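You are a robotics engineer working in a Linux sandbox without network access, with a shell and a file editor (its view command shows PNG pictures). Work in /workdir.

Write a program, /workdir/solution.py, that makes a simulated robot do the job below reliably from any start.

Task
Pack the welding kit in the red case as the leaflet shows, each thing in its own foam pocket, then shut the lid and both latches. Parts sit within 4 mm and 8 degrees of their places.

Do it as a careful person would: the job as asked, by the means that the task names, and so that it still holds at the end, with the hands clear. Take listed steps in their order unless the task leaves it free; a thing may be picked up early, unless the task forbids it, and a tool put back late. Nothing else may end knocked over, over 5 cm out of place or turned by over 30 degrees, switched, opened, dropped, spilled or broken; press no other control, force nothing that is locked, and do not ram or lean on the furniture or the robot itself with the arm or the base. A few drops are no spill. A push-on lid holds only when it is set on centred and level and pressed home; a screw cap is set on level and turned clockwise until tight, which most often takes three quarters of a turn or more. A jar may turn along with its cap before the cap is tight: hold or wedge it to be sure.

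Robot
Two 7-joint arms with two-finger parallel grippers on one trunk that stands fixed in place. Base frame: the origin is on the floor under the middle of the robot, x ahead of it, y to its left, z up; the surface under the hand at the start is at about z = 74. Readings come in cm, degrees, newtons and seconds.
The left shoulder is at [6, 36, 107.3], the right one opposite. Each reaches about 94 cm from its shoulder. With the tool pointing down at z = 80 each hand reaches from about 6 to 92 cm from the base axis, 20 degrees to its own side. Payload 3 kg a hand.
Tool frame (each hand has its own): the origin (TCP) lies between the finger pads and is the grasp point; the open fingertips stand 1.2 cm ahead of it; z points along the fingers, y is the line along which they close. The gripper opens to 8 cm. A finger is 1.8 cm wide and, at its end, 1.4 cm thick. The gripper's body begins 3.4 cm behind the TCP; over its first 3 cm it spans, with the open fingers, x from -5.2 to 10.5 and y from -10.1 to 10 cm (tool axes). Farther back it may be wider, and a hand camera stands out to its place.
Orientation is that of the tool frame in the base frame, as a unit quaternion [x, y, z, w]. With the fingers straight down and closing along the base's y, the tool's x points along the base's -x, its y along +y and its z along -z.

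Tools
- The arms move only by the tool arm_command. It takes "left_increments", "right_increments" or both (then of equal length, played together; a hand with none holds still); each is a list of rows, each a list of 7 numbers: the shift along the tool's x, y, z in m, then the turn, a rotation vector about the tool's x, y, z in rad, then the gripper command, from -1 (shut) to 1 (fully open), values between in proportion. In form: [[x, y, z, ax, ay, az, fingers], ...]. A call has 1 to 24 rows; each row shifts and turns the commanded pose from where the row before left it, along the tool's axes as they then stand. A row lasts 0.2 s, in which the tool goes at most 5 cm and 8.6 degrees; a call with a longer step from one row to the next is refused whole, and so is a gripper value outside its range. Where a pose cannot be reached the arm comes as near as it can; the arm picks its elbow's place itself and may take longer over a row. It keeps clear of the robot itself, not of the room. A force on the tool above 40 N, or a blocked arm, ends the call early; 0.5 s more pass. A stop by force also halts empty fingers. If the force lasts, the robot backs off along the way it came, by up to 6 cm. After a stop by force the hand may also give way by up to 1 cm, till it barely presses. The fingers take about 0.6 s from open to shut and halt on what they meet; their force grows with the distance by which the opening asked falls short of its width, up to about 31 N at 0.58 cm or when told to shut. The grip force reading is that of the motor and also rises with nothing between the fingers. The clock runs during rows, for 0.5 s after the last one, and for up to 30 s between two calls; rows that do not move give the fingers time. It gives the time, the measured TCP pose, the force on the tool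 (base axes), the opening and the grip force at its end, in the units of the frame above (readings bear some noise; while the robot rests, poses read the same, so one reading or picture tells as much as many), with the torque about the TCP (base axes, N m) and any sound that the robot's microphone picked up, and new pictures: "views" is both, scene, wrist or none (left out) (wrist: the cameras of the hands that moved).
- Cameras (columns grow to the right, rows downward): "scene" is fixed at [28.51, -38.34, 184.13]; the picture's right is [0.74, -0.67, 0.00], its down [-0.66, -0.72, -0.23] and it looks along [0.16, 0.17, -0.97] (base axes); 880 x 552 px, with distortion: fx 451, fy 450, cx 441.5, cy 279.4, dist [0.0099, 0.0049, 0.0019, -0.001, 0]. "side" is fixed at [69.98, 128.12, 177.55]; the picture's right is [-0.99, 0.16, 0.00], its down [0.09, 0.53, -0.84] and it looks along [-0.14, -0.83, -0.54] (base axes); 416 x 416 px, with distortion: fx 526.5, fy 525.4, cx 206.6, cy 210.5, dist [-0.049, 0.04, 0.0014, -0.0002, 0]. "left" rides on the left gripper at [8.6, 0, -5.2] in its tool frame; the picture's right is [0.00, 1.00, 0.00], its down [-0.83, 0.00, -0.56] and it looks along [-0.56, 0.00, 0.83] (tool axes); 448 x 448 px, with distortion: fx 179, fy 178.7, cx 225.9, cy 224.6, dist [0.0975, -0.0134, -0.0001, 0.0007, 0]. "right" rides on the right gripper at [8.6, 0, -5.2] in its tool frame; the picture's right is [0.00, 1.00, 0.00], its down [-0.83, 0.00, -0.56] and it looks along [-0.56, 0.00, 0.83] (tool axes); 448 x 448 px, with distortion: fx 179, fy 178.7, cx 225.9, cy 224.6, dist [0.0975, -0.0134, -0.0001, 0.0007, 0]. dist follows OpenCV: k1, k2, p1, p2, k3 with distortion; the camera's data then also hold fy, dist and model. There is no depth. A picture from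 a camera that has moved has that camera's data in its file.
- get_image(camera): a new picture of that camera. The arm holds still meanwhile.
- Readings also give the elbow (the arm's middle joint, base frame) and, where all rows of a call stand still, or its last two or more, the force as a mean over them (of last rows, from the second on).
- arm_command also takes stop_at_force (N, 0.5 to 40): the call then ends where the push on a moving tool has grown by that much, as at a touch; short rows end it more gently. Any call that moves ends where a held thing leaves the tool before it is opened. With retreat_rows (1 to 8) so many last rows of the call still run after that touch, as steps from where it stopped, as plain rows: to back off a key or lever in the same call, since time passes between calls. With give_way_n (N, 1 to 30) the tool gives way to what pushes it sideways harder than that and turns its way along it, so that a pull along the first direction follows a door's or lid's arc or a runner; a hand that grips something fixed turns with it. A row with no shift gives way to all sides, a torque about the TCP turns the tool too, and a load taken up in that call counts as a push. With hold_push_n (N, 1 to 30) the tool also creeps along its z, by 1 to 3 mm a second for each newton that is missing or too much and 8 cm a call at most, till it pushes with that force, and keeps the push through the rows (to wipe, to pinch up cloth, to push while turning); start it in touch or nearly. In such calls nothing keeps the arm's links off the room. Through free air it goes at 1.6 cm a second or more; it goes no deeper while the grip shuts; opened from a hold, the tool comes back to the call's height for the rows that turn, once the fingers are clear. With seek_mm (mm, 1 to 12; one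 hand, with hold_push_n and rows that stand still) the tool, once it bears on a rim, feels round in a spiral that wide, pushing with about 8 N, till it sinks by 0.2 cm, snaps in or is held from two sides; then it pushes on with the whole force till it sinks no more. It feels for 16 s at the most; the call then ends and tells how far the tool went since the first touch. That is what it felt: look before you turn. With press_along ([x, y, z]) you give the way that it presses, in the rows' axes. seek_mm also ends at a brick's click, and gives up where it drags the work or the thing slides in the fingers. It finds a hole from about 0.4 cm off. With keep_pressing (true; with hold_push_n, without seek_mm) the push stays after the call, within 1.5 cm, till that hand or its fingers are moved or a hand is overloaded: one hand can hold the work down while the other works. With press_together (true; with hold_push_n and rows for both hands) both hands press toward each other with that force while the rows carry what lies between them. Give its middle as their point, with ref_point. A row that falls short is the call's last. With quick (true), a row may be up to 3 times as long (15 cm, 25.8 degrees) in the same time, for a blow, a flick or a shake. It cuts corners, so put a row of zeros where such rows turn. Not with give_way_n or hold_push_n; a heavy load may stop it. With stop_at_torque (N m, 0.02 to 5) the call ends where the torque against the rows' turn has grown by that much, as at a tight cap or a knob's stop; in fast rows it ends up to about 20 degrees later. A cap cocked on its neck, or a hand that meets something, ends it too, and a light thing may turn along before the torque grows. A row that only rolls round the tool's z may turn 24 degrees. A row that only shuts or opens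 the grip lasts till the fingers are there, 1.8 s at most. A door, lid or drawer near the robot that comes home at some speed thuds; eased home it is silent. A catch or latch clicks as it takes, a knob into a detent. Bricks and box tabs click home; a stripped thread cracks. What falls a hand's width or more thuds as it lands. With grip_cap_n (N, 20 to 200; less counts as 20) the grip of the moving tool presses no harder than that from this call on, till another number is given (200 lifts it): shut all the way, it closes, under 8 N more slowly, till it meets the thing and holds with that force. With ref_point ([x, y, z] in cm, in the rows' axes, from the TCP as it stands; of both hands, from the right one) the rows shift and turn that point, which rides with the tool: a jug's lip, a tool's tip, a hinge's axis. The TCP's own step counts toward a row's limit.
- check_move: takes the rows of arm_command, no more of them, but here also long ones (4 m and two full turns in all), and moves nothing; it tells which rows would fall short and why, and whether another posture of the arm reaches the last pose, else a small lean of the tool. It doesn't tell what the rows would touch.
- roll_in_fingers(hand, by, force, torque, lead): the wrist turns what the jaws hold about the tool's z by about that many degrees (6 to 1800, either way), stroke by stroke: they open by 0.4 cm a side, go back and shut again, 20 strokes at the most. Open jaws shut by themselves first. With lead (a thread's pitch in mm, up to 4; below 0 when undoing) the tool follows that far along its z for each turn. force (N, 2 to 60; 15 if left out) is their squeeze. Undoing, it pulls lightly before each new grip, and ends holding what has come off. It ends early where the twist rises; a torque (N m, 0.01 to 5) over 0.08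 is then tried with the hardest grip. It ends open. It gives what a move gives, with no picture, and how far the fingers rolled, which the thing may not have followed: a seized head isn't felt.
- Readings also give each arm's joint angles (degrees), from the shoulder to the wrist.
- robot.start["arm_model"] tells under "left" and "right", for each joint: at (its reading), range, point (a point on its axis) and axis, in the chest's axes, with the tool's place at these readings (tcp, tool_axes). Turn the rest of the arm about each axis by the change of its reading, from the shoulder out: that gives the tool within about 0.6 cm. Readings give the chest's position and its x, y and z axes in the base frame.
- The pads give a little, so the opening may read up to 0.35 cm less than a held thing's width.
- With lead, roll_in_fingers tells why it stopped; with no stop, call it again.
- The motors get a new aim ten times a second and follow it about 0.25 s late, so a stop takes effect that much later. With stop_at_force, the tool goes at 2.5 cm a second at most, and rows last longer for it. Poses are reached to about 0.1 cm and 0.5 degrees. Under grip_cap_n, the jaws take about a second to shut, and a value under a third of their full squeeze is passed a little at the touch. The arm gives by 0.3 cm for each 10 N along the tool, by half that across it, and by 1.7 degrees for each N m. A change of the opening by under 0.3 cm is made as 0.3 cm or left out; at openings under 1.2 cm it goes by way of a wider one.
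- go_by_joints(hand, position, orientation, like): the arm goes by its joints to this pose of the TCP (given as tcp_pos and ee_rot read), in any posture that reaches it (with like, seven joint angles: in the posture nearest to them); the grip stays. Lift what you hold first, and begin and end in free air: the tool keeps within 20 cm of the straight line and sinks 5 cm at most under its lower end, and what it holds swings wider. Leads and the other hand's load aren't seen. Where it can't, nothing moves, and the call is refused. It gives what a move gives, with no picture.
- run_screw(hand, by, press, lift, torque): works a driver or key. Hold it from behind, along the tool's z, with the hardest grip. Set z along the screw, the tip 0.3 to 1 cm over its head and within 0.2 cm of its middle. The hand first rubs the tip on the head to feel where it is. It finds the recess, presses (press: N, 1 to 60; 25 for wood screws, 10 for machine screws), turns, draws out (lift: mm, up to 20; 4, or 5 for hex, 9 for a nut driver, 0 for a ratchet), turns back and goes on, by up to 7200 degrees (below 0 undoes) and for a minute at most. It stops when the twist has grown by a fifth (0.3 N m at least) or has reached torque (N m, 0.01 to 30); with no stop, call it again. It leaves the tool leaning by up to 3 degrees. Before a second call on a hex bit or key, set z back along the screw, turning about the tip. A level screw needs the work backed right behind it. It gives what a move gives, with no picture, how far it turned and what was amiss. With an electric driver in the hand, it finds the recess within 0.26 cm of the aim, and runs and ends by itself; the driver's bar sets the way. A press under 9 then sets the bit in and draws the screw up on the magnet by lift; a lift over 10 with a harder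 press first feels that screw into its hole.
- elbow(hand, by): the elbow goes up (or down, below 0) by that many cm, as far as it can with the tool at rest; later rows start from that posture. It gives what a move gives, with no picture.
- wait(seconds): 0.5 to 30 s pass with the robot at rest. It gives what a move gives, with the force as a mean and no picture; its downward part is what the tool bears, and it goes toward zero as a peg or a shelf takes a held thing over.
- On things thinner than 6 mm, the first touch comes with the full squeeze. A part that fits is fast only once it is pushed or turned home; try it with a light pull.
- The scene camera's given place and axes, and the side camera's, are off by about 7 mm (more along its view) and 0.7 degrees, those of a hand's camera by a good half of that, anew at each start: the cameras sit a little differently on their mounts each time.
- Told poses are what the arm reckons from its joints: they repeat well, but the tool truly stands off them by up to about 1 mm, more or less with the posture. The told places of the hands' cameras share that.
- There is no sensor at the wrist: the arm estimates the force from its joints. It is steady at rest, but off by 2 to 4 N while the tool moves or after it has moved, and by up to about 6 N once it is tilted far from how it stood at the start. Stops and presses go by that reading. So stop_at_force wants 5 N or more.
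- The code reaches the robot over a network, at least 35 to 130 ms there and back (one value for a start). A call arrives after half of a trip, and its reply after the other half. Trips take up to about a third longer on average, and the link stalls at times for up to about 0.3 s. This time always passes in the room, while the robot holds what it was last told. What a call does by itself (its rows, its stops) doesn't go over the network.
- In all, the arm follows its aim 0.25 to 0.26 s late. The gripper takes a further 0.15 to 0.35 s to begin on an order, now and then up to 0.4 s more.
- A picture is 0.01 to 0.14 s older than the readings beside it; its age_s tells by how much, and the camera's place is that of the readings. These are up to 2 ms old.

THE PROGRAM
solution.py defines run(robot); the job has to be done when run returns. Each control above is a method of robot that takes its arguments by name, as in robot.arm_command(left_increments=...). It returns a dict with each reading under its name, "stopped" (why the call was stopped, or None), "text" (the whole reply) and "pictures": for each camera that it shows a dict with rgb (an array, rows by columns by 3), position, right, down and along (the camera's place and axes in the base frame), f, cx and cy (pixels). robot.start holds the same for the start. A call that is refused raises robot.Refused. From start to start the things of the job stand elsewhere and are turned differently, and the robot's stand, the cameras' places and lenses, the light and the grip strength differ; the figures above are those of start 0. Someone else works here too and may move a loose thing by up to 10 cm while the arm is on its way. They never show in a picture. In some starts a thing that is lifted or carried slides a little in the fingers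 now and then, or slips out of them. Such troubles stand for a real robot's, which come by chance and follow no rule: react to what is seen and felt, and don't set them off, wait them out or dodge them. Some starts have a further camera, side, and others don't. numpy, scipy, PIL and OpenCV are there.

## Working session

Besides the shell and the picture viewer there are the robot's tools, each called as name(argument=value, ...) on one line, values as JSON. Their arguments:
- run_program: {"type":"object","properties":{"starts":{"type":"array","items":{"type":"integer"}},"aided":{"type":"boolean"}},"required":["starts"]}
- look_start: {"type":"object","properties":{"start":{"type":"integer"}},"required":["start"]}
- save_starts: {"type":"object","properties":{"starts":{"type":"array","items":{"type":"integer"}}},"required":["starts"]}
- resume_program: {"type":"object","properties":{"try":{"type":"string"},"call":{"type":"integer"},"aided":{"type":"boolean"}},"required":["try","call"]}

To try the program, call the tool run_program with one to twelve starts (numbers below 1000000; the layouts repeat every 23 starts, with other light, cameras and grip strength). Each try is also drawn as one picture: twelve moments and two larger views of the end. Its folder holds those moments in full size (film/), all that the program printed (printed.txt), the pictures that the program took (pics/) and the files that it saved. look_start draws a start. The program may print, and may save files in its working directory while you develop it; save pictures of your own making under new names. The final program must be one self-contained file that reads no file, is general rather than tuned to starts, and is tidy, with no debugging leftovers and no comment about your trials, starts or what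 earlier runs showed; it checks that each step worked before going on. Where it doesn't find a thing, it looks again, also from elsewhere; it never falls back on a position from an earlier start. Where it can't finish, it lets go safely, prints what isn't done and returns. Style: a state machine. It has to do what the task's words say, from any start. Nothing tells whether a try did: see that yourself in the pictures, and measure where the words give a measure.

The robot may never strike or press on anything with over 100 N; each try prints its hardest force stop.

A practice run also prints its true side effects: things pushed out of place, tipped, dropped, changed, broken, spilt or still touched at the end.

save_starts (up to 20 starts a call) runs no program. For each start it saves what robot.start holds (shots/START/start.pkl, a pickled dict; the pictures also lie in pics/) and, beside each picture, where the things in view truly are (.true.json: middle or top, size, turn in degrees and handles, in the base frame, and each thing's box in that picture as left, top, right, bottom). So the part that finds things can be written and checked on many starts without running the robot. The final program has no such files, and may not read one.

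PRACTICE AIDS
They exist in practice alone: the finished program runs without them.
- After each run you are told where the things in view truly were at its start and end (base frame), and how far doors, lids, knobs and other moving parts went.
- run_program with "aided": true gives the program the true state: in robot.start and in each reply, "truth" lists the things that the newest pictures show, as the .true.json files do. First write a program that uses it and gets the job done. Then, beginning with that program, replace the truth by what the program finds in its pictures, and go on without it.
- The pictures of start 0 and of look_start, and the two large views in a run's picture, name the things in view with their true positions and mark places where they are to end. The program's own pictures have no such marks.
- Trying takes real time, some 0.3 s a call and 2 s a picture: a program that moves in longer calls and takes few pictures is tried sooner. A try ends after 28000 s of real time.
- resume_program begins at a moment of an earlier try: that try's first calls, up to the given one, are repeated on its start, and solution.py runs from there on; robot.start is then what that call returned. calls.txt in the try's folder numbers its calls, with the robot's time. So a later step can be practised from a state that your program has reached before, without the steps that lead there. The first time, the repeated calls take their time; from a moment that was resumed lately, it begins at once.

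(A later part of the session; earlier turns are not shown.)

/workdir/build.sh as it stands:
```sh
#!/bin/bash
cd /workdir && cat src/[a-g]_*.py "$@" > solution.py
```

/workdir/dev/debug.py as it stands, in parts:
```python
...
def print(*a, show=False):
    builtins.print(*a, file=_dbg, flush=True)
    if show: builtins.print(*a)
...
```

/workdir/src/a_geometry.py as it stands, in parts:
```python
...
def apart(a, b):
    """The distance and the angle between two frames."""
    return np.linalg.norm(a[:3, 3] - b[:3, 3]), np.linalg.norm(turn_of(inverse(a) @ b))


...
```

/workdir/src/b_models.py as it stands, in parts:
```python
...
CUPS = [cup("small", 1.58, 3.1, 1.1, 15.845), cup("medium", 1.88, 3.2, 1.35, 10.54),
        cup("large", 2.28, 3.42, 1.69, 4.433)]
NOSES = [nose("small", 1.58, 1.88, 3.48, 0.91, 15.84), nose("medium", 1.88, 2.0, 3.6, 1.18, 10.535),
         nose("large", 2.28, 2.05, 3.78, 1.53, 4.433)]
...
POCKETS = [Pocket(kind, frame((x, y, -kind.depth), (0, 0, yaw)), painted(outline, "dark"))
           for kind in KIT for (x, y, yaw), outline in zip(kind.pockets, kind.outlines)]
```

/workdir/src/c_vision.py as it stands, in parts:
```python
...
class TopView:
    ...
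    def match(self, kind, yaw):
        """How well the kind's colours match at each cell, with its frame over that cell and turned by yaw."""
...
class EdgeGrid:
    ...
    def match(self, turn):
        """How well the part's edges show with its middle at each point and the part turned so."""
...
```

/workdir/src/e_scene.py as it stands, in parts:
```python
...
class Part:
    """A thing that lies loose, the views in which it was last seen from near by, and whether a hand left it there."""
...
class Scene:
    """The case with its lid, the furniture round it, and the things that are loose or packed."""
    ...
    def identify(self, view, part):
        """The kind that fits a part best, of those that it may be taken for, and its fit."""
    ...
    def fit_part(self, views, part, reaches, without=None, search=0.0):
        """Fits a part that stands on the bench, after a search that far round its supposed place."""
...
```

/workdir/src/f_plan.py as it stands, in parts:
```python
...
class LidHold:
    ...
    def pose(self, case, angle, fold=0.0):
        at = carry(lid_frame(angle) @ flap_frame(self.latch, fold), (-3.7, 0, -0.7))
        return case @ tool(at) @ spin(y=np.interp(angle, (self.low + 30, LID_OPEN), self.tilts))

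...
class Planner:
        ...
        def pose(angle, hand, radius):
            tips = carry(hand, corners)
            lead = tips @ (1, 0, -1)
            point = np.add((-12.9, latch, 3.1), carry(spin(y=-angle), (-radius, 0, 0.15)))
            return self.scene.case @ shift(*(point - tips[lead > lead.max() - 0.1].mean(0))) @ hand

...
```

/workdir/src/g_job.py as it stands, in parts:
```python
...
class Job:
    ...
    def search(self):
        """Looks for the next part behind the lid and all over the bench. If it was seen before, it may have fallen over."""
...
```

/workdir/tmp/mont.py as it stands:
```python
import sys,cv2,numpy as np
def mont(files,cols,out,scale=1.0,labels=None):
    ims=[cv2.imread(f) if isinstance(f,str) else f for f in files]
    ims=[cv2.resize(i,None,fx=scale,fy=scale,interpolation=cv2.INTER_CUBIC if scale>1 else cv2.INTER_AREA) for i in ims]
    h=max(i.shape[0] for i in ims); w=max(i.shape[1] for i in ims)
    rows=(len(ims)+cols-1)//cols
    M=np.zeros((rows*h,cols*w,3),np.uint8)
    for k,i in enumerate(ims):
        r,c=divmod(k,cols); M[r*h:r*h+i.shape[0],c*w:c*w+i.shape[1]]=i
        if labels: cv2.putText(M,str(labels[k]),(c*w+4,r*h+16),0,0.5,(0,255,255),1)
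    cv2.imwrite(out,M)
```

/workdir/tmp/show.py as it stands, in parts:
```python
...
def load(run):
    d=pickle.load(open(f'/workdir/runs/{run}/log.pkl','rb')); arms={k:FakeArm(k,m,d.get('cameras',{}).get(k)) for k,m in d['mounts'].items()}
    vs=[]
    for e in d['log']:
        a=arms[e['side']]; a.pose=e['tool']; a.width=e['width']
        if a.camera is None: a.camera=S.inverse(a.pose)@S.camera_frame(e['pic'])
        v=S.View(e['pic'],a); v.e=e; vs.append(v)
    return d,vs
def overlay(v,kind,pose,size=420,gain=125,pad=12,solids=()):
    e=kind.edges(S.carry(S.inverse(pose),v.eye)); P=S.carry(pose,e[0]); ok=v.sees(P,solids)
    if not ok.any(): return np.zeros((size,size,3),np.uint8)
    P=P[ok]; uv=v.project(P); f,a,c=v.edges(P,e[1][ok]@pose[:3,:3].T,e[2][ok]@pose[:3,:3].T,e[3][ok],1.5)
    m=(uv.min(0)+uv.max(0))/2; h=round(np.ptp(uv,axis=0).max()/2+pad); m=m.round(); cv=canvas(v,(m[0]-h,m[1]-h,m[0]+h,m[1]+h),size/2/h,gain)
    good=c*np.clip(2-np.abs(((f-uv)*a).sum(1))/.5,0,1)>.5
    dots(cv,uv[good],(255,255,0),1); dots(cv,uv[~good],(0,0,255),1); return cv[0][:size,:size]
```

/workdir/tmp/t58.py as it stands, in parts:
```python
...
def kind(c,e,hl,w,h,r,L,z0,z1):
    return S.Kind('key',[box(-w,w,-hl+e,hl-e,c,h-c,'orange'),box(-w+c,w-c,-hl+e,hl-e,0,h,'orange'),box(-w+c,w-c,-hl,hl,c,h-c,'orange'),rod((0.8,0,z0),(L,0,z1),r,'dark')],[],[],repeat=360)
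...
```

```bash
cd /workdir && cat tmp/sub.py tmp/show.py tmp/snap.py tmp/t78.py; ls runs | tail -30
```

```text
def sub(f,a,b,n=1):
    f='/workdir/'+f; s=open(f).read(); assert s.count(a)>=1,(f,a); open(f,'w').write(s.replace(a,b) if n==0 else s.replace(a,b,n))
def between(f,a,b,new):
    f='/workdir/'+f; s=open(f).read(); i=s.index(a); j=s.index(b,i) if b else len(s); open(f,'w').write(s[:i]+new+s[j:])
import sys,pickle,numpy as np,cv2,itertools
sys.path.insert(0,'/workdir'); sys.path.insert(0,'/workdir/tmp')
import solution as S
from mont import mont
def canvas(v,crop=None,sc=2,gain=125):
    H,W=v.image.shape[:2]; x0,y0,x1,y1=[int(round(t)) for t in (crop or (0,0,W,H))]
    im=np.clip(v.image*gain,0,255).astype(np.uint8)[:,:,::-1]
    im=cv2.copyMakeBorder(im,300,300,300,300,0)[y0+300:y1+300,x0+300:x1+300]
    return cv2.resize(im,None,fx=sc,fy=sc,interpolation=cv2.INTER_CUBIC),(x0,y0,sc)
def dots(cv,uv,col=(0,255,255),r=1):
    im,(x0,y0,sc)=cv
    for p in (np.reshape(uv,(-1,2))-(x0,y0)+.5)*sc-.5:
        cv2.circle(im,(int(p[0]*16),int(p[1]*16)),int(r*16),col,-1,cv2.LINE_AA,4)
def outl(cv,v,solids,step=.5,col=(0,255,255),r=.8):
    for s in solids:
        p=s.outline(v.eye,step)[0]
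        if len(p):
            ok=(p-v.eye)@v.pose[:3,2]>1; dots(cv,v.project(p[ok]),col,r)
class FakeArm:
    def __init__(s,side,mount,camera): s.side=side; s.mount=mount; s.camera=camera
def load(run):
    d=pickle.load(open(f'/workdir/runs/{run}/log.pkl','rb')); arms={k:FakeArm(k,m,d.get('cameras',{}).get(k)) for k,m in d['mounts'].items()}
    vs=[]
    for e in d['log']:
        a=arms[e['side']]; a.pose=e['tool']; a.width=e['width']
        if a.camera is None: a.camera=S.inverse(a.pose)@S.camera_frame(e['pic'])
        v=S.View(e['pic'],a); v.e=e; vs.append(v)
    return d,vs
def overlay(v,kind,pose,size=420,gain=125,pad=12,solids=()):
    e=kind.edges(S.carry(S.inverse(pose),v.eye)); P=S.carry(pose,e[0]); ok=v.sees(P,solids)
    if not ok.any(): return np.zeros((size,size,3),np.uint8)
    P=P[ok]; uv=v.project(P); f,a,c=v.edges(P,e[1][ok]@pose[:3,:3].T,e[2][ok]@pose[:3,:3].T,e[3][ok],1.5)
    m=(uv.min(0)+uv.max(0))/2; h=round(np.ptp(uv,axis=0).max()/2+pad); m=m.round(); cv=canvas(v,(m[0]-h,m[1]-h,m[0]+h,m[1]+h),size/2/h,gain)
    good=c*np.clip(2-np.abs(((f-uv)*a).sum(1))/.5,0,1)>.5
    dots(cv,uv[good],(255,255,0),1); dots(cv,uv[~good],(0,0,255),1); return cv[0][:size,:size]
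from why import *
KINDS={k.name:k for k in S.KIT+[S.BLOCK]}
def restore(run,d,s,junk=True):
    k=int(run.split('start')[1])%23; r=R(); r.start=pickle.load(open(f'/workdir/shots/{k}/start.pkl','rb')); arms=[S.Arm(r,'right'),S.Arm(r,'left')]
    sc=S.Scene(s['case']); sc.bench=s['bench']; sc.lid=s['lid']; sc.folds=dict(s['folds'])
    sc.loose=[S.Part(KINDS[n],p,staged=st) for n,p,st in s['loose'] if n in KINDS]
    if junk: sc.loose+=[S.Part(S.Kind('junk',[S.disc(2,0,4)],[],[]),p) for n,p,st in s['loose'] if n=='junk']
    sc.packed={S.POCKETS[i]:p for i,p in s['packed'].items()}
    for a,(p,q,w) in zip(arms,s['arms']): a.pose=a.aim=p; a.angles=q; a.width=a.opening=w
    arms[0].make_way(s['bench'][1,3])
    return sc,arms,S.Planner(sc,arms)
def snaps(run):
    d=pickle.load(open(f'/workdir/runs/{run}/log.pkl','rb')); return d,d['snaps']
def contacts(arm,solids,case,n=3):
    m,r=arm.links(arm.angles[None]); res=[]
    for s in solids:
        dd=s.distance(m[0])-r; res.append((dd.min(),f'link{dd.argmin()}',s))
        for nm,b in zip(('fing','palm','cam','wrist'),(S.fingers(arm.width),S.PALM,S.CAMERA_BODY,S.WRIST)): res.append((s.distance(S.carry(arm.pose,S.cloud(b,.7))).min(),nm,s))
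    return ' | '.join(f"{d:.1f} {nm}/{S.carry(S.inverse(case),s.pose[:3,3]).round().astype(int)}" for d,nm,s in sorted(res,key=lambda x:x[0])[:n])
from show import *
import sys
def sheet(run,idx,kind,size=280,pad=25):
    d,vs=load(run); ims=[]
    for i in idx:
        n=[n for n in d['notes'] if n[0]==i and n[3]==kind.name]
        if not n: ims.append(np.zeros((size,size,3),np.uint8)); continue
        im=overlay(vs[i],kind,n[-1][2],size,pad=pad).copy(); cv2.putText(im,f"{i} {n[-1][1]}",(3,15),0,.5,(0,255,255),1); ims.append(im)
    return np.hstack(ims)
if __name__=='__main__':
    cv2.imwrite('o.png',np.vstack([sheet('027_start61',range(116,121),S.FOOT),sheet('027_start46',range(118,123),S.FOOT),sheet('027_start49',(129,130,131,166,167),S.FOOT)]))
025_start2
025_start21
025_start4
025_start6
025_start9
026_start24
026_start25
026_start27
026_start29
026_start31
026_start32
026_start34
026_start39
026_start40
026_start41
026_start44
026_start45
027_start46
027_start47
027_start49
027_start51
027_start53
027_start56
027_start58
027_start59
027_start60
027_start61
027_start65
027_start66
028_start20
```

```bash
cd /workdir && ./build.sh dev/debug.py && grep -n "inspect\|hover\|last \|INSPECT\|PICK\|PULL" runs/027_start59/debug.txt | head -40; echo; grep -n "inspect\|hover\|last \|INSPECT\|PULL" runs/027_start53/debug.txt | sed -n '/PULL/,$p' | head -14; sed -n 1,140p src/b_models.py
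```

```text
9:[218s cpu58 call104] INSPECT small cup die [29.2 18.6] left yaw-155 slant34 skew0 open4.4 lid20.0  
10:   #30 inspect 0.47 n82 d[ 0.13 -0.01  0.  ] r[-0.  0. -0.] z74.06 t0
12:[280s cpu76 call118] INSPECT welder [  2.5 -36.2] right yaw-87 slant0 skew0 open7.4 lid105.0 direct 
13:   #31 inspect 0.84 n193 d[ 0.04 -0.02 -0.  ] r[ 0. -0.  0.] z74.00 t0
14:[285s cpu76 call121] PICK welder [  2.5 -36.2] right yaw-87 slant0 skew0 open7.4 lid105.0 direct 
15:   #32 hover 0.49 n363 d[ 0.01 -0.01 -0.02] r[ 0. -0. -0.] z73.97 t0
16:   #32 last 0.11 n162 d[ 0.16 -0.69  0.  ] r[ 0.  -0.   0.9] z73.97 t0
17:[289s cpu77 call124] INSPECT welder [  2.5 -36.2] right yaw-87 slant0 skew0 open7.4 lid105.0 direct 
18:   #33 inspect 0.25 n192 d[ 1.06 -0.54 -0.  ] r[ 0.   0.  -1.5] z74.00 t0
19:   #34 inspect 0.28 n190 d[ 1.13 -0.39  0.  ] r[-0.  -0.   0.5] z74.00 t0
23:[320s cpu90 call140] INSPECT welder [  7.8 -36.3] right yaw-86 slant0 skew0 open7.4 lid105.0 direct 
24:   #40 inspect 0.84 n193 d[ 0.02 -0.04 -0.  ] r[ 0.  -0.   0.1] z73.97 t0
25:[333s cpu90 call142] PICK welder [  7.9 -36.4] right yaw-86 slant0 skew0 open7.4 lid105.0 direct 
26:   #41 hover 0.82 n363 d[0.01 0.01 0.01] r[-0. -0. -0.] z73.98 t0
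27:   #41 last 0.78 n169 d[ 0.01 -0.    0.  ] r[-0. -0.  0.] z73.98 t0
55:[692s cpu157 call318] INSPECT marker [ 26.  -14.7] right yaw-24 slant28 skew48 open5.8 lid12.0  
56:   #78 inspect 0.76 n57 d[-0.03  0.04 -0.  ] r[0.  0.  0.7] z73.99 t0
58:[712s cpu161 call324] PICK marker [ 25.9 -14.7] right yaw144 slant40 skew35 open4.5 lid12.0  
59:   #79 hover 0.77 n116 d[ 0.02 -0.03 -0.05] r[-0.   0.  -0.2] z73.94 t0
60:   #79 last 0.83 n59 d[0.01 0.   0.  ] r[ 0.   0.  -0.2] z73.94 t0
66:[759s cpu171 call350] INSPECT stand foot [27.6  0.9] right yaw-141 slant34 skew20 open4.1 lid12.0  
67:   #82 inspect 1.00 n54 d[ 0.1  -0.03 -0.  ] r[-0.   0.   0.2] z73.96 t0
69:[776s cpu175 call356] PICK stand foot [27.7  0.9] right yaw-121 slant40 skew0 open3.2 lid12.0  
70:   #83 hover 0.98 n108 d[ 0.01  0.01 -0.04] r[-0.  0.  0.] z73.92 t0
71:   #83 last 1.00 n54 d[ 0.02  0.04 -0.  ] r[-0.  0.  0.] z73.92 t0
82:[880s cpu199 call402] PICK medium nose die [29.4 18.5] right yaw-145 slant40 skew0 open3.6 lid12.0  
83:   #91 hover 0.64 n82 d[ 0.08 -0.02 -0.  ] r[ 0. -0.  0.] z74.06 t0
84:   #91 last 0.64 n82 d[-0. -0. -0.] r[ 0. -0. -0.] z74.06 t0
85:PICK: the fingers closed to 3.07 cm on the medium nose die
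88:[910s cpu204 call415] INSPECT medium nose die [29.4 18.5] right yaw-145 slant40 skew0 open3.6 lid12.0  
89:INSPECT: no camera gets a view of that place
92:[914s cpu207 call416] INSPECT medium nose die [29.4 18.5] right yaw-145 slant40 skew0 open3.6 lid12.0  
93:INSPECT: no camera gets a view of that place
96:[918s cpu210 call417] INSPECT medium nose die [29.4 18.5] right yaw-145 slant40 skew0 open3.6 lid12.0  
97:INSPECT: no camera gets a view of that place
100:[922s cpu214 call418] INSPECT medium nose die [29.4 18.5] right yaw-145 slant40 skew0 open3.6 lid12.0  
101:INSPECT: no camera gets a view of that place
104:[926s cpu217 call419] INSPECT medium nose die [29.4 18.5] right yaw-145 slant40 skew0 open3.6 lid12.0  
105:INSPECT: no camera gets a view of that place
108:[930s cpu221 call420] INSPECT medium nose die [29.4 18.5] right yaw-145 slant40 skew0 open3.6 lid12.0  

225:[1089s cpu190 call533] PULL marker [34.4 -9.3] right yaw149 slant52 skew0 open0.0 lid12.0  [-4.12 -5.66  0.  ]
226:   #114 hover 0.47 n110 d[ 0.03  0.01 -0.05] r[0. 0. 0.] z73.94 t0
227:   #114 last 0.21 n49 d[ 0.1  -0.03 -0.  ] r[-0.   0.   2.8] z73.94 t0
228:[1127s cpu190 call538] INSPECT marker [34.4 -9.3] right yaw149 slant52 skew0 open0.0 lid12.0  [-4.12 -5.66  0.  ]
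229:   #115 inspect 0.72 n61 d[ 0.02  0.02 -0.  ] r[0. 0. 0.] z73.99 t0
231:[1135s cpu228 call543] PULL marker [34.5 -9.3] right yaw149 slant52 skew0 open0.0 lid12.0  [-4.12 -5.66  0.  ]
232:   #116 hover 0.48 n111 d[ 0.02  0.   -0.04] r[ 0.  0. -0.] z73.95 t0
233:   #116 last 0.23 n50 d[-0.07  0.02 -0.  ] r[-0.  0. -0.] z73.95 t0
234:[1173s cpu228 call548] INSPECT marker [34.5 -9.3] right yaw149 slant52 skew0 open0.0 lid12.0  [-4.12 -5.66  0.  ]
235:   #117 inspect 0.76 n61 d[-0.   -0.01 -0.  ] r[ 0.   0.  -0.1] z73.99 t0
237:[1182s cpu263 call553] PULL marker [34.5 -9.3] right yaw149 slant52 skew0 open0.0 lid12.0  [-4.13 -5.65  0.  ]
238:   #118 hover 0.51 n110 d[ 0.02 -0.   -0.05] r[ 0.  0. -0.] z73.94 t0
239:   #118 last 0.23 n49 d[ 0.01  0.01 -0.  ] r[-0.  0.  1.] z73.94 t0
240:[1220s cpu264 call558] INSPECT marker [34.5 -9.3] right yaw149 slant52 skew0 open0.0 lid12.0  [-4.13 -5.65  0.  ]

# ---------------------------------------------------------------------------- the hand

FINGERTIP = 1.2
FULL_OPENING = 8.0
CAMERA_AT = np.array([8.6, 0.0, -5.2])
CAMERA_SLANT = 34.0
PALM = [box(-2.1, 2.1, -10.1, 10.1, -10, -3.4), box(-3.1, 3.1, -5, 5, -10, -6.5), box(-5.2, -2, -1.5, 1.5, -8, -4.1)]
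CAMERA_BODY = [box(-1.3, 1.3, -1.6, 1.6, -1.9, 0).moved(frame(CAMERA_AT, (0, -CAMERA_SLANT, 0))),
               rod((8, 0, -7), (2.5, 0, -9.5), 0.6)]
WRIST = [disc(4.7, -27, -10), box(-3.4, 3.4, -9.5, 0, -14.9, -10.3), box(-1.2, 1.2, 0, 10.2, -12.7, -10)]
FINGER = [box(-0.9, 0.9, 0, 1.4, -0.6, FINGERTIP), box(-1, 1, 0, 1.8, -2.15, -0.6), box(-1.05, 1.05, 0, 2.7, -3.4, -2.15),
          box(-0.95, 0.95, -0.7, 0, -2.6, 0).moved(frame((0, 1.4, 0.1), (30, 0, 0)))]


def fingers(opening):
    return moved(shift(y=opening / 2), FINGER) + moved(spin(z=180) @ shift(y=opening / 2), FINGER)


# ---------------------------------------------------------------------------- the case and the bench

BENCH_HEIGHT = 74.0
FOAM_HEIGHT = 2.18
FOAM_TOP = BENCH_HEIGHT + FOAM_HEIGHT
RIM = 1.0
HINGE = (12.0, 0.0, RIM)
LID_OPEN = 105.0
LATCHES = (-11.0, 11.0)


def walls(z0, z1):
    return [box(-11.7, -11.3, -19.2, 19.2, z0, z1), box(11.3, 11.7, -19.2, 19.2, z0, z1),
            box(-11.7, 11.7, -19.2, -18.8, z0, z1), box(-11.7, 11.7, 18.8, 19.2, z0, z1)]


FOAM = box(-11.3, 11.3, -18.8, 18.8, -FOAM_HEIGHT, 0, "foam")
POCKET_FLOOR = box(-11.3, 11.3, -18.8, 18.8, -FOAM_HEIGHT, -1.6)
SUNK_FOAM = box(-11.3, 11.3, -18.8, 18.8, -FOAM_HEIGHT, -0.15)
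TRAY = walls(-FOAM_HEIGHT, RIM) + [box(-13.2, -11.7, -5.2, 5.2, -1.2, 0.2)]
LID = walls(RIM, 4.8) + [box(-11.7, 11.7, -19.2, 19.2, 4.4, 4.8)]
KEEPERS = [box(-12.3, -11.7, latch - 1.4, latch + 1.4, 0.1, 0.8) for latch in LATCHES]
FLAP = box(-4.5, 1.1, -1.5, 1.5, -0.9, 0.3)

BENCH = box(-21.6, 47.6, -45.7, 150, -6, -FOAM_HEIGHT)
STAND = [box(26.35, 47.6, -26, 26, 16.05, 18), box(26.35, 47.6, -26, -24.2, -FOAM_HEIGHT, 18),
         box(26.35, 47.6, 24.2, 26, -FOAM_HEIGHT, 18)]
LEAFLET = [box(0, 3, -22.5, 21, 0, 31).moved(shift(26.4, 0, 18.2) @ spin(y=31)), box(35, 47.6, -22.5, 21, 18, 31)]
FURNITURE = STAND + LEAFLET + [box(-60, 50, -56, -45.7, -20, 100), box(47.6, 58, -50, 150, -20, 100),
                     box(14, 47.6, 49, 66, -FOAM_HEIGHT, 5.5), box(13, 47.6, 64, 110, -FOAM_HEIGHT, 9),
                     box(24, 47.6, 60, 110, 9, 45)]


def lid_frame(angle):
    """How the lid is moved from shut when it stands open by an angle."""
    return frame(HINGE, (0, angle, 0)) @ inverse(frame(HINGE))


def flap_frame(latch, fold):
    """The hinge of a latch's flap on the shut lid, with the flap folded down by an angle."""
    return frame((-12.8, latch, 3.1), (0, -fold, 0))


def polygon_edges(corners, step=0.3):
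    """Points along a clockwise polygon: their places, tangents and outward ways."""
    corners = np.c_[corners, np.zeros(len(corners))]
    points, along = [], []
    for a, b in zip(corners, np.roll(corners, -1, 0)):
        length = np.linalg.norm(b - a)
        if length > 0.8:
            points.append(a + spread(0.15, length - 0.15, step)[:, None] * unit(b - a))
            along.append(points[-1] * 0 + unit(b - a))
    return np.vstack(points), np.vstack(along), np.cross((0, 0, 1), np.vstack(along))


def oblong_edges(x0, x1, y0, y1):
    return polygon_edges([(x1, y1), (x1, y0), (x0, y0), (x0, y1)])


def circle_edges(x, y, radius, z=0.0):
    ring = circle(max(12, int(radius * 20)))
    return ring * radius + (x, y, z), np.cross((0, 0, 1), ring), ring


def carry_edges(pose, edges):
    points, along, out, contrast = edges
    return carry(pose, points), along @ pose[:3, :3].T, out @ pose[:3, :3].T, contrast


def joined(edge_sets):
    return tuple(np.vstack(column) for column in zip(*edge_sets))


def painted(edges, colour):
    """Edges, with the contrast of the colour that lies inside them."""
    return (*edges, np.tile(CONTRASTS[colour], (len(edges[0]), 1)))


# ---------------------------------------------------------------------------- the kit

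# How the colour just outside a thing differs from its own. The fourth figure takes a step of either sign.
CONTRASTS = {"dark": (0.33, 0.33, 0.33, 0), "hole": (0.33, 0.33, 0.33, 0), "white": (-0.33, -0.33, -0.33, 0),
             "pale": (-0.33, -0.33, -0.33, 0), "metal": (0, 0, 0, 1), "blue": (0.6, 0.3, -0.9, 0), "yellow": (-0.3, -0.3, 0.6, 0),
             "orange": (-0.7, 0.25, 0.45, 0), "green": (0.45, -0.9, 0.45, 0), "wood": (-0.7, 0, 0.7, 0)}
HUES = {"blue": (-136, 30), "yellow": (50, 14), "orange": (26, 13), "green": (143, 30), "wood": (36, 14)}


@dataclass
class Grip:
    """Where the fingertips take a part, and how wide it is there. At yaw 0 they close along its y.

    They may also close askew on a bar, which turns it into line, lean sideways on a round one,
    and take a thin one off their middle.
    """
    at: tuple
    width: float
    yaws: tuple = tuple(range(0, 360, 5))
    skews: tuple = ()
    leans: tuple = ()
    offsets: tuple = ()


SKEWS = (-58, -48, -35, -20, 20, 35, 48, 58)
LEANS = (-10, -5, 5, 10)


@dataclass(eq=False)
class Kind:
    """A sort of part, with its pockets (x, y, yaw). It looks the same after a turn by repeat.

    Pressed on at one of its tops, it can be drawn along the bench toward one of the headings in pulls.
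    After a fall it is tilted by at most topple, or else looks just as if it were; on its side, by lying.
    It is then held by one of its cores, and may be let go with a tilt of up to sway.
    """
    name: str
    solids: list
    grips: list
    pockets: list
    depth: float = 1.6
    repeat: float = 0.0
    outlines: list = None
```

```bash
cd /workdir && sed -n 140,274p src/b_models.py; cat > tmp/t80.py <<'E'
from show import *
d,vs=load('027_start59')
n=[n for n in d['notes'] if n[0]==30][0]
ims=[]
sc=S.Scene(n[4]); sc.lid=20
for i in (30,91):
  row=[]
  for k in S.CUPS[:2]+S.NOSES[:2]:
    f=sc.fit_part([vs[i]],S.Part(k,n[2]),(6,4,2.5,1.5),None,0.8)
    print(i,k.name,round(f.agreement,2),f.count,f.pose[:3,3].round(2))
    row.append(overlay(vs[i],k,f.pose,300,gain=400,pad=25))
  ims.append(np.hstack(row))
d,vs=load('027_start53')
row=[]
for i in (114,115,116,117):
    n=[n for n in d['notes'] if n[0]==i][0]
    row.append(overlay(vs[i],S.MARKER,n[2],300,gain=300,pad=25))
ims.append(np.hstack(row))
cv2.imwrite('o.png',np.vstack(ims))
E
cd tmp && python t80.py
```

```text
    outlines: list = None
    focus: float = 1.3
    tops: tuple = ()
    pulls: tuple = ()
    topple: float = 180.0
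    lying: float = 90.0
    cores: list = None
    sway: float = 20.0
    faint: tuple = ()

    def __post_init__(self):
        self.shell = cloud(self.solids, 0.6)
        self.skin = Skin(self.shell[self.shell[:, 2] > 0.3], 2.0)
        self.height = self.shell[:, 2].max()
        self.middle, self.half = (self.shell.max(0) + self.shell.min(0)) / 2, np.ptp(self.shell, axis=0) / 2
        self.size = np.linalg.norm(self.half)
        self.colours = {solid.colour for solid in self.solids} - {""}
        self.colours -= {"hole", "metal"} if self.colours & {"dark", "green"} else set()
        self.radius = np.hypot(*self.shell[:, :2].T).max()
        self.outlines = self.outlines or [circle_edges(x, y, self.radius + 0.06) for x, y, _ in self.pockets]
        self.cores = self.cores or self.solids[:1]
        side, top = np.sin(np.radians(self.lying)), np.cos(np.radians(self.lying))
        self.ups = np.array([(0, 0, 1), (side, 0, top), (-side, 0, top), (0, 1, 0), (0, -1, 0), (0, 0, -1)])

    def laid(self, pose, up):
        """The frame turned about the part's middle until its direction up is up, and lowered onto the bench."""
        pose = turned(pose @ shift(*self.middle), turn_between(pose[:3, :3] @ up, (0, 0, 1))) @ shift(*-self.middle)
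        return shift(z=BENCH_HEIGHT - carry(pose, self.shell)[:, 2].min()) @ pose

    def settled(self, pose):
        """The nearest frame in which the part rests on the bench."""
        ups = self.ups if self.repeat else carry(spin(z=bearing(pose[2])), self.ups)
        return self.laid(pose, ups[(ups @ pose[2, :3]).argmax()])

    def edges(self, eye, tumbled=False):
        """The edges that show from eye; for a part that has tumbled, the faint ones too."""
        found = []
        for solid in self.solids + list(self.faint) * tumbled:
            if solid.colour:
                edges = painted(solid.outline(eye, np.clip(self.radius / 8, 0.12, 0.5)), solid.colour)
                alike = [other for other in self.solids if other is not solid and other.colour == solid.colour]
                lost = hidden(alike, eye, edges[0], -0.01, np.inf) | hidden(self.solids, eye, edges[0], -0.03)
                found.append([column[~lost] for column in edges])
        return joined(found)


def mark(radius, z, colour, x=0.0, y=0.0):
    return disc(radius, z, z + 0.01, colour, x, y)


def cup(size, radius, height, bore, y):
    return Kind(f"{size} cup die", [disc(radius, 0, height, "dark"), mark(bore, height, "hole")],
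                [Grip((0, 0, 1.9), 2 * radius)], [(-3.23, y, 0)])


def nose(size, radius, shoulder, height, tip, y):
    return Kind(f"{size} nose die",
                [disc(radius, 0, shoulder, "dark"), disc(tip, shoulder, height, "dark"), mark(0.41, height, "hole")],
                [Grip((0, 0, shoulder + 0.3), 2 * tip)], [(-8.63, y, 0)],
                cores=[disc(radius, 0, shoulder), disc(tip, 0, height)],
                faint=(mark(radius - 0.05, shoulder, "metal"), mark(tip - 0.05, height, "metal")))


WELDER = Kind(
    "welder",
    [box(-5.31, -0.6, -4.73, 5.01, 0.1, 4.15, "green"), rod((-0.6, 2.35, 2.15), (11.1, 2.35, 2.15), 1.69, "green"),
     box(-5.67, -4.5, -5.24, -0.06, 3.9, 4.2, "green"), box(-6.7, -4.5, -5.24, 0, 0, 3.7),
     box(-7.45, -5.31, 0.2, 4.7, 0.4, 3.8), box(-14.55, -7.45, 0.69, 4.19, 1.25, 2.97, "metal"),
     mark(0.36, 2.97, "hole", -12.95, 2.4), mark(0.36, 2.97, "hole", -10.36, 2.4),
     box(0.7, 13.2, -5, -1.6, 0, 2.8), box(11.1, 14.6, -2, 3.2, 1, 2.7), disc(1.35, 4.15, 5.9, "", -2.7, -0.15)],
    [Grip((-3.68, -1.3, 2.85), 6.16, (90, 270))], [(5.6, 3.48, -90)], 1.6, 360,
    [polygon_edges([(9.9, 18.22), (9.9, 11.07), (10.41, 11.07), (10.41, 8.95), (10.81, 8.95), (10.81, 3.9),
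                    (9.92, 3.9), (9.92, -7.86), (8.86, -7.86), (8.86, -11.26), (3.51, -11.26), (3.51, -9.76),
                    (0.46, -9.76), (0.46, 2.91), (3.81, 2.91), (3.81, -7.78), (6.05, -7.78), (6.05, 3.9),
                    (0.19, 3.9), (0.19, 10.33), (5.56, 10.33), (5.56, 11.07), (6.07, 11.07), (6.07, 18.22)])], 3.3,
    topple=15, cores=[box(-6.76, -0.6, -2.2, -0.4, 0, 4.15)], sway=0)
CUPS = [cup("small", 1.58, 3.1, 1.1, 15.845), cup("medium", 1.88, 3.2, 1.35, 10.54),
        cup("large", 2.28, 3.42, 1.69, 4.433)]
NOSES = [nose("small", 1.58, 1.88, 3.48, 0.91, 15.84), nose("medium", 1.88, 2.0, 3.6, 1.18, 10.535),
         nose("large", 2.28, 2.05, 3.78, 1.53, 4.433)]
COUPLER = Kind("coupler", [disc(1.44, 0, 3.38), mark(1.44, 3.39, "white"), mark(0.98, 3.4, "hole")],
               [Grip((0, 0, 1.9), 2.88)], [(2.98, 16.055, 0), (2.98, 12.25, 0)], focus=3.3, topple=90,
               faint=(disc(1.44, 0, 3.38, "pale"),))
BOLT = Kind("bolt", [disc(0.33, 0, 2.5, "metal"), disc(0.65, 2.5, 3.3, "metal"), mark(0.33, 3.3, "hole")],
            [Grip((0, 0, 2.3), 1.3, offsets=(-0.6, 0.6))], [(2.185, y, 0) for y in (-12.785, -14.988, -17.19)],
            outlines=[circle_edges(2.185, y, 0.39) for y in (-12.785, -14.988, -17.19)], focus=3.3,
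            lying=82, cores=[disc(0.65, 2.5, 3.3), disc(0.33, 0, 3.3), disc(0.33, 0.5, 2)], sway=0,
            faint=(disc(0.33, 0, 2.5, "pale"), disc(0.65, 2.5, 3.3, "pale")))
TAPE = Kind(
    "tape measure",
    [box(-2.45, 2.45, -2.45, 0.25, 0, 2.6, "yellow"), disc(2.2, 0, 2.6, "yellow", 0.25, 0.25),
     disc(1.3, 0, 2.6, "yellow", -1.15, 1.15), box(-2.45, 0.25, 0, 1.15, 0, 2.6, "yellow"),
     box(-1.15, 0.25, 0, 2.45, 0, 2.6, "yellow"), mark(1.46, 2.6, "dark")],
    [Grip((0, -0.4, 1.7), 4.9, (90, 270), (-15, 15)), Grip((-0.4, 0, 1.7), 4.9, (0, 180), (-15, 15))],
    [(7.595, -14.99, -90)], 1.2, 360,
    [oblong_edges(5.01, 10.18, -17.58, -12.4)], tops=((0, 0, 2.6),), pulls=tuple(range(0, 360, 30)),
    cores=[box(-2.45, 2.45, -2.45, 2.45, 0, 2.6)])
MARKER = Kind(
    "marker", [box(-0.75, 0.75, -5, 1.8, 1.02, 1.06, "white"), box(-0.31, 0.31, -5, 1.8, 1.06, 1.5, "white"),
               box(-0.7, 0.7, -5, 1.8, 0, 1.02), rod((0, 1.8, 0.75), (0, 5, 0.75), 0.77, "dark")],
    [Grip((0, y, 0.45), 1.5, (90, 270), SKEWS, LEANS) for y in (0, -1.5, 1.5, -2.8, 2.8, -4, 4)],
    [(-5.625, -0.965, -90)], 0.7, 360,
    [oblong_edges(-10.71, -0.54, -1.85, -0.08)],
    tops=tuple((0, y, 1.5) for y in (0, -2, 2.5, -4, 4)), pulls=(90, 270, 70, 110, 250, 290), topple=45,
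    cores=[box(-0.75, 0.75, y - 1, y + 1, 0.4, 1.1) for y in (0, -2, 2.8, -4, 4)], sway=7)
FOOT = Kind("stand foot", [box(-4, 4, -1, 1, 0, 2.2, "blue"), mark(0.4, 2.2, "white")],
            [Grip((x, 0, z), 2.0, (0, 180), SKEWS) for x in (0, -1.5, 1.5, -2.8, 2.8) for z in (1.15, 1.6)],
            [(-2.02, -8.27, 90), (-8.82, -8.27, 90)], 1.0, 180,
            [oblong_edges(-3.085, -0.96, -12.335, -4.21), oblong_edges(-9.88, -7.755, -12.335, -4.21)],
            tops=tuple((x, 0, 2.2) for x in (0, -2.5, 2.5)), pulls=(0, 180, -15, 15, 165, 195),
            cores=[box(x - 1, x + 1, -1, 1, 0, 2.2) for x in (0, -1.5, 1.5, -3, 3)], sway=7)
KEY = Kind(
    "key", [box(-0.76, 0.76, -3.35, 3.35, 0.17, 1.41, "orange"), box(-0.61, 0.61, -3.35, 3.35, 0, 1.58, "orange"),
            box(-0.61, 0.61, -3.55, 3.55, 0.17, 1.41, "orange"), rod((0.8, 0, 0.8), (11.1, 0, 0.8), 0.31, "dark")],
    [Grip((0, y, 0.6), 1.6, (90, 270), SKEWS) for y in (-1.7, 1.7, -2.6, 2.6)]
    + [Grip((x, 0, 0.25), 0.6, (0, 180), SKEWS) for x in (2.6, 4.5)], [(-5.425, -16.275, 90)], 0.73, 360,
    [polygon_edges([(-1.74, -15.39), (-1.74, -17.16), (-9.09, -17.16), (-9.09, -15.39), (-5.88, -15.39),
                    (-5.88, -4.87), (-4.99, -4.87), (-4.99, -15.39)])],
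    tops=tuple((0, y, 1.6) for y in (0, -2.5, 2.5)), pulls=(0, 45, 90, 270, 315), topple=45,
    cores=[box(-0.78, 0.78, y - 1, y + 1, 0.17, 1.41) for y in (-1.7, 1.7, -2.5, 2.5)]
    + [box(x - 1, x + 1, -0.3, 0.3, 0.7, 0.9) for x in (2.6, 4.5)], sway=7)
KIT = [WELDER, *CUPS, *NOSES, COUPLER, BOLT, TAPE, MARKER, FOOT, KEY]  # In the order of the leaflet.
BLOCK = Kind("wooden block", [box(-4.6, 4.6, -1.35, 1.35, 0, 1.8, "wood")], [], [], repeat=180)


@dataclass(eq=False)
class Pocket:
    """A pocket in the foam: the frame of its part in the case's, and the edges of its mouth."""
    kind: Kind
    pose: np.ndarray
    edges: tuple


POCKETS = [Pocket(kind, frame((x, y, -kind.depth), (0, 0, yaw)), painted(outline, "dark"))
           for kind in KIT for (x, y, yaw), outline in zip(kind.pockets, kind.outlines)]
30 small cup die 0.35 118 [ 75.5  -10.82  74.06]
30 medium cup die 0.38 116 [ 75.5  -10.64  74.06]
30 small nose die 0.3 86 [ 75.61 -10.96  74.06]
30 medium nose die 0.47 82 [ 75.83 -10.54  74.06]
91 small cup die 0.47 86 [ 76.41 -10.44  74.06]
91 medium cup die 0.42 84 [ 76.23 -10.77  74.06]
91 small nose die 0.55 65 [ 76.5  -10.    74.06]
91 medium nose die 0.54 82 [ 75.96 -10.65  74.06]
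```

View /workdir/tmp/o.png

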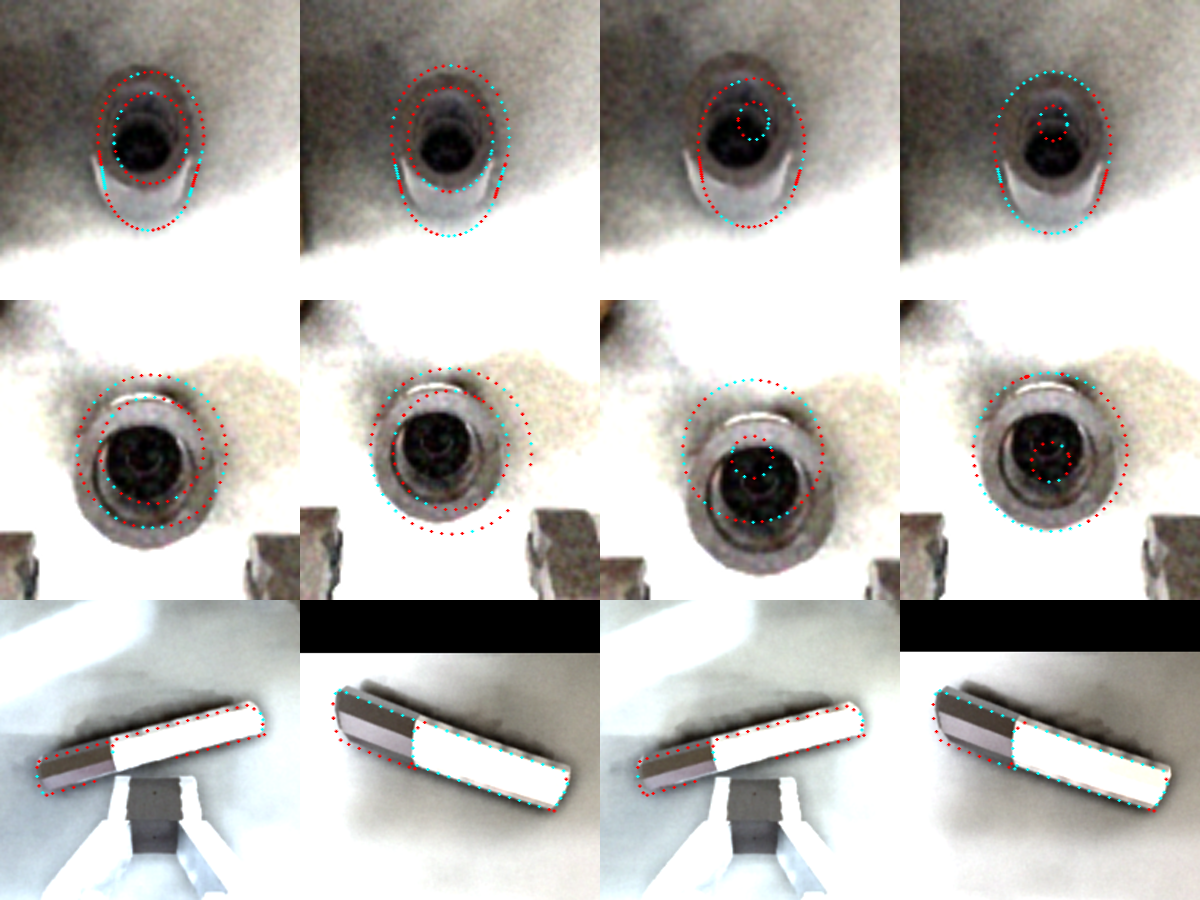

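```bash
cd /workdir/tmp && cat > t81.py <<'E'
from show import *
import glob,os,json
d,vs=load('027_start59')
print(vs[30].e['truth'][:3])
for t in vs[30].e['truth']:
    if 'cup' in str(t.get('name')): print(t)
print(d['mounts'])
E
python t81.py | cut -c1-600; cat det.py | head -40
```

```text
[{'name': 'finished welder with tied flex', 'centre': [48.9, -65.1, 76.9], 'size': [29.2, 10.4, 5.8], 'yaw': -177.0, 'tilt': 0, 'foot_top_z': [74.0, 79.9]}, {'name': 'small cup die', 'centre': [75.8, -10.5, 75.5], 'size': [3.2, 3.2, 3.1], 'yaw': -20.0, 'tilt': 0, 'foot_top_z': [74.0, 77.1]}, {'name': 'small nose die', 'centre': [29.7, -26.2, 75.7], 'size': [3.2, 3.2, 3.5], 'yaw': 5.0, 'tilt': 0, 'foot_top_z': [74.0, 77.5]}]
{'name': 'small cup die', 'centre': [75.8, -10.5, 75.5], 'size': [3.2, 3.2, 3.1], 'yaw': -20.0, 'tilt': 0, 'foot_top_z': [74.0, 77.1]}
{'name': 'medium cup die', 'centre': [32.8, -4.3, 75.6], 'size': [3.8, 3.8, 3.2], 'yaw': -84.0, 'tilt': 0, 'foot_top_z': [74.0, 77.2]}
{'name': 'large cup die', 'centre': [41.3, 15.8, 75.7], 'size': [4.6, 4.6, 3.4], 'yaw': -170.0, 'tilt': 0, 'foot_top_z': [74.0, 77.4]}
{'right': array([[ 1.  ,  0.01, -0.01, -0.08],
       [-0.01,  1.  , -0.  , -0.28],
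       [ 0.01,  0.  ,  1.  ,  0.69],
       [ 0.  ,  0.  ,  0.  ,  1.  ]]), 'left': array([[ 1.  ,  0.  ,  0.01, -0.14],
       [-0.  ,  1.  ,  0.  ,  0.09],
       [-0.01, -0.  ,  1.  , -0.47],
       [ 0.  ,  0.  ,  0.  ,  1.  ]])}
import sys; sys.path.insert(0,'/workdir/tmp')
from show import *
import time,glob,os
np.set_printoptions(suppress=True,precision=2,linewidth=170)
def kind_of(n):
    for k in S.KIT:
        if k.name in n: return k
def setup(run,a=13,b=26):
    d,vs=load(run); sc=S.Scene(S.level(d['case'],S.FOAM_TOP)); vs=vs[:b]
    if run<'016':
        f=f'/workdir/tmp/cal_{run}.pkl'
        if not os.path.exists(f):
            for grp in (vs[1:7],vs[7:13]): sc.case=sc.fit_case(grp,(4,3,2,1.5),grp[0].arm).pose
            pickle.dump((sc.case,vs[1].arm.mount,vs[7].arm.mount),open(f,'wb'))
        sc.case,vs[1].arm.mount,vs[7].arm.mount=pickle.load(open(f,'rb')); sc.bench=S.level(sc.case,S.FOAM_TOP)
    T={(t['name'],tuple(t['centre'])):t for v in vs[:b] for t in v.e['truth'] or []}
    truth=[S.Part(kind_of(t['name']),S.frame((*t['centre'][:2],74),(0,0,t['yaw']))) for t in T.values() if kind_of(t['name']) not in (None,S.KEY)]
    return sc,vs[a:b],truth
def uv(sc,p): return tuple(S.carry(S.inverse(sc.bench),p.pose[:3,3])[:2].round().astype(int).tolist())
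def nm(k): return ''.join(w[:3] for w in k.name.split()[:2])
def one(run):
    sc,vs,truth=setup(run); t=time.time(); sc.detect(vs); t=time.time()-t; out=[]
    for p in truth:
        q=min(sc.loose,key=lambda q:S.apart(p.pose,q.pose)[0]); far=S.apart(p.pose,q.pose)[0]
        if far<.6 and q.kind is p.kind:
            f=sc.fit_part(vs,q,(1.5,)); g=f.agreement*f.count/(f.count+20)
            if p.kind.repeat and abs((S.heading(S.inverse(p.pose)@q.pose)+p.kind.repeat/2)%p.kind.repeat-p.kind.repeat/2)>4: out.append(f'YAW {nm(p.kind)} {S.heading(S.inverse(p.pose)@q.pose):.0f}')
            if g<.55: out.append(f"weak {nm(p.kind)} {g:.2f}")
            continue
        if sc.behind_lid(p) and far>1: continue
        f=sc.fit_part(vs,p,(5,3,1.5),q if far<1 else None)
        out.append(f"{'MISS' if far>1 else 'as-'+nm(q.kind)} {nm(p.kind)}{uv(sc,p)} {f.agreement:.2f}/{f.count}")
    for q in sc.loose:
        if q.kind not in (S.BLOCK,S.KEY) and min(S.apart(p.pose,q.pose)[0] for p in truth)>1: out.append(f"FALSE {nm(q.kind)}{uv(sc,q)}")
    if sc.missing(S.BLOCK): out.append('noblock')
    return f"{run} {t:.0f}s key{[uv(sc,q) for q in sc.loose if q.kind is S.KEY]} "+'; '.join(out)
if __name__=='__main__':
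    from multiprocessing import Pool
    runs=[os.path.basename(r) for pat in sys.argv[1:] for r in sorted(glob.glob(f'/workdir/runs/{pat}*'))]
    with Pool(2) as P:
```

```bash
cd /workdir/tmp && cat > t82.py <<'E'
"""collect the logged near views with prior and truth"""
from show import *
import glob,os,re
KINDS={k.name:k for k in S.KIT+[S.BLOCK]}
cases=[]
for r in sorted(glob.glob('/workdir/runs/02[467]_*')):
    run=os.path.basename(r)
    if not os.path.exists(r+'/log.pkl'): continue
    d,vs=load(run); lid=105; name=None
    for line in open(r+'/debug.txt'):
        m=re.search(r'INSPECT (.*?) \[.* lid([\d.]+)',line)
        if m: name,lid=m.group(1),float(m.group(2)); first=True
        m=re.match(r'\s+#(\d+) inspect ([\d.]+)',line)
        if m:
            i=int(m.group(1)); ss=[s for s in d['snaps'] if s['n']<=i]
            if not ss: continue
            s=ss[-1]; n=[n for n in d['notes'] if n[0]==i and n[1]=='inspect'][0]
            c=[j for j,(k,p,st) in enumerate(s['loose']) if k==name]
            if not c: continue
            j=min(c,key=lambda j:S.apart(s['loose'][j][1],n[2])[0])
            v=vs[i]; truth=v.e['truth']; v.e=None
            cases.append(dict(run=run,i=i,view=v,snap=s,j=j,lid=lid,truth=truth,old=(n[3],n[2],float(m.group(2))),first=first)); first=False
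            v.image=v.image.astype(np.float16)
print(len(cases)); pickle.dump(cases,open('inspects.pkl','wb'))
E
time python t82.py; ls -la inspects.pkl
```

```text
Traceback (most recent call last):
  File "/workdir/tmp/t82.py", line 15, in <module>
    i=int(m.group(1)); ss=[s for s in d['snaps'] if s['n']<=i]
                                      ~^^^^^^^^^
KeyError: 'snaps'

real	0m2.801s
user	0m2.173s
sys	0m0.697s
ls: cannot access 'inspects.pkl': No such file or directory
```

```bash
cd /workdir/tmp && sed -i "s/02\[467\]_/02[67]_/" t82.py && time python t82.py; ls -la inspects.pkl; cat > t83.py <<'E'
from show import *
import time
from multiprocessing import Pool
KINDS={k.name:k for k in S.KIT+[S.BLOCK]}
cases=pickle.load(open('inspects.pkl','rb'))
def scene(c):
    s=c['snap']; sc=S.Scene(s['case']); sc.bench=s['bench']; sc.lid=c['lid']; sc.folds=dict(s['folds'])
    sc.loose=[S.Part(KINDS[n],p,staged=st) for n,p,st in s['loose']]
    sc.packed={S.POCKETS[i]:p for i,p in s['packed'].items()}
    return sc,sc.loose[c['j']]
def kind_of(n):
    for k in S.KIT:
        if k.name in n: return k
def true(c,part):
    T=[t for t in c['truth'] or [] if kind_of(t['name'])]
    fam=S.CUPS+S.NOSES if part.kind in S.CUPS+S.NOSES else [part.kind]
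    T=[t for t in T if kind_of(t['name']) in fam]
    if not T or part.kind is S.KEY: return None
    t=min(T,key=lambda t:np.hypot(*(t['centre'][:2]-part.pose[:2,3])))
    return kind_of(t['name']),np.array(t['centre'][:2]),t
def one(k):
    c=cases[k]; v=c['view']; v.image=v.image.astype(np.float32); sc,part=scene(c); t0=time.time()
    try: kind,f=sc.identify([v],part)
    except AttributeError: kind,f=sc.identify(v,part)
    t=true(c,part); v.image=v.image.astype(np.float16)
    if t is None: return (k,part.kind.name,kind.name,None,f.agreement,f.count,np.nan,np.nan,time.time()-t0)
    return (k,part.kind.name,kind.name,t[0].name,f.agreement,f.count,np.hypot(*(f.pose[:2,3]-t[1])),np.hypot(*(part.pose[:2,3]-t[1])),time.time()-t0)
if __name__=='__main__':
    with Pool(2) as P: R=P.map(one,range(len(cases)),8)
    pickle.dump(R,open(sys.argv[1],'wb'))
    for r in R:
        c=cases[r[0]]
        if r[4]<.6 or r[3] and (r[3]!=r[2] or r[6]>.25): print(r[0],c['run'][4:],c['i'],r[1][:9],'>',r[2][:9] if r[2]!=r[1] else '','| true',(r[3] or '')[:9] if r[3]!=r[2] else '',f'{r[4]:.2f} n{r[5]} err{r[6]:.2f} prior{r[7]:.2f}')
    print('time',np.mean([r[8] for r in R]))
    for k in S.KIT:
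        a=[r[4] for r in R if r[3]==r[2]==k.name and r[6]<.25]
        if a: print(k.name,len(a),np.percentile(a,[0,5,20,50]).round(2))
E
time python t83.py base.pkl
```

```text
541
-rw-r--r-- 1 agent agent 656364120 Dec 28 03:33 inspects.pkl
14 start24 118 bolt >  | true  0.30 n67 err25.00 prior24.44
15 start24 119 bolt >  | true  0.12 n75 err25.43 prior24.44
69 start29 89 bolt >  | true  0.33 n53 err27.41 prior27.44
70 start29 90 bolt >  | true  0.31 n48 err27.99 prior27.44
101 start32 82 coupler >  | true  0.00 n0 err1.18 prior1.18
102 start32 83 coupler >  | true  0.00 n0 err1.67 prior1.18
176 start40 140 bolt >  | true  0.39 n67 err0.77 prior1.65
177 start40 141 bolt >  | true  0.31 n86 err0.78 prior1.65
272 start46 106 marker >  | true  0.16 n59 err6.52 prior6.92
273 start46 107 marker >  | true  0.12 n62 err6.00 prior6.92
275 start46 118 stand foo >  | true  0.52 n45 err1.23 prior1.71
302 start49 36 stand foo >  | true  0.00 n0 err8.50 prior8.74
303 start49 37 stand foo >  | true  0.00 n0 err8.49 prior8.74
349 start53 36 key >  | true  0.00 n0 errnan priornan
350 start53 37 key >  | true  0.00 n0 errnan priornan
440 start59 30 small cup > medium no | true small cup 0.48 n82 err0.05 prior0.10
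442 start59 33 welder >  | true  0.24 n192 err4.22 prior5.29
443 start59 34 welder >  | true  0.28 n190 err4.16 prior5.29
448 start60 49 stand foo >  | true  0.00 n0 err1.63 prior2.07
449 start60 50 stand foo >  | true  0.00 n0 err1.72 prior2.07
453 start60 67 small cup >  | true  0.00 n0 err7.09 prior7.07
454 start60 68 small cup >  | true  0.00 n0 err7.76 prior7.07
491 start61 116 stand foo >  | true  0.53 n42 err0.74 prior1.49
512 start65 111 marker >  | true  0.19 n45 err3.49 prior0.31
513 start65 112 marker >  | true  0.23 n61 err0.42 prior0.31
time 0.23225649271346285
welder 25 [0.71 0.76 0.8  0.83]
small cup die 26 [0.94 0.99 1.   1.  ]
medium cup die 33 [0.71 0.72 0.97 1.  ]
large cup die 28 [0.84 0.92 0.96 0.99]
small nose die 24 [0.97 0.98 1.   1.  ]
medium nose die 25 [0.65 0.71 0.91 0.96]
large nose die 25 [0.61 0.63 0.74 0.9 ]
coupler 53 [0.83 0.86 0.89 0.94]
bolt 77 [0.7  0.83 0.87 0.92]
tape measure 28 [0.87 0.88 0.9  0.93]
marker 63 [0.69 0.71 0.72 0.75]
stand foot 72 [0.88 0.92 0.98 1.  ]
real	0m22.608s
user	0m18.692s
sys	0m3.087s

real	1m4.702s
user	2m5.061s
sys	0m1.177s
```

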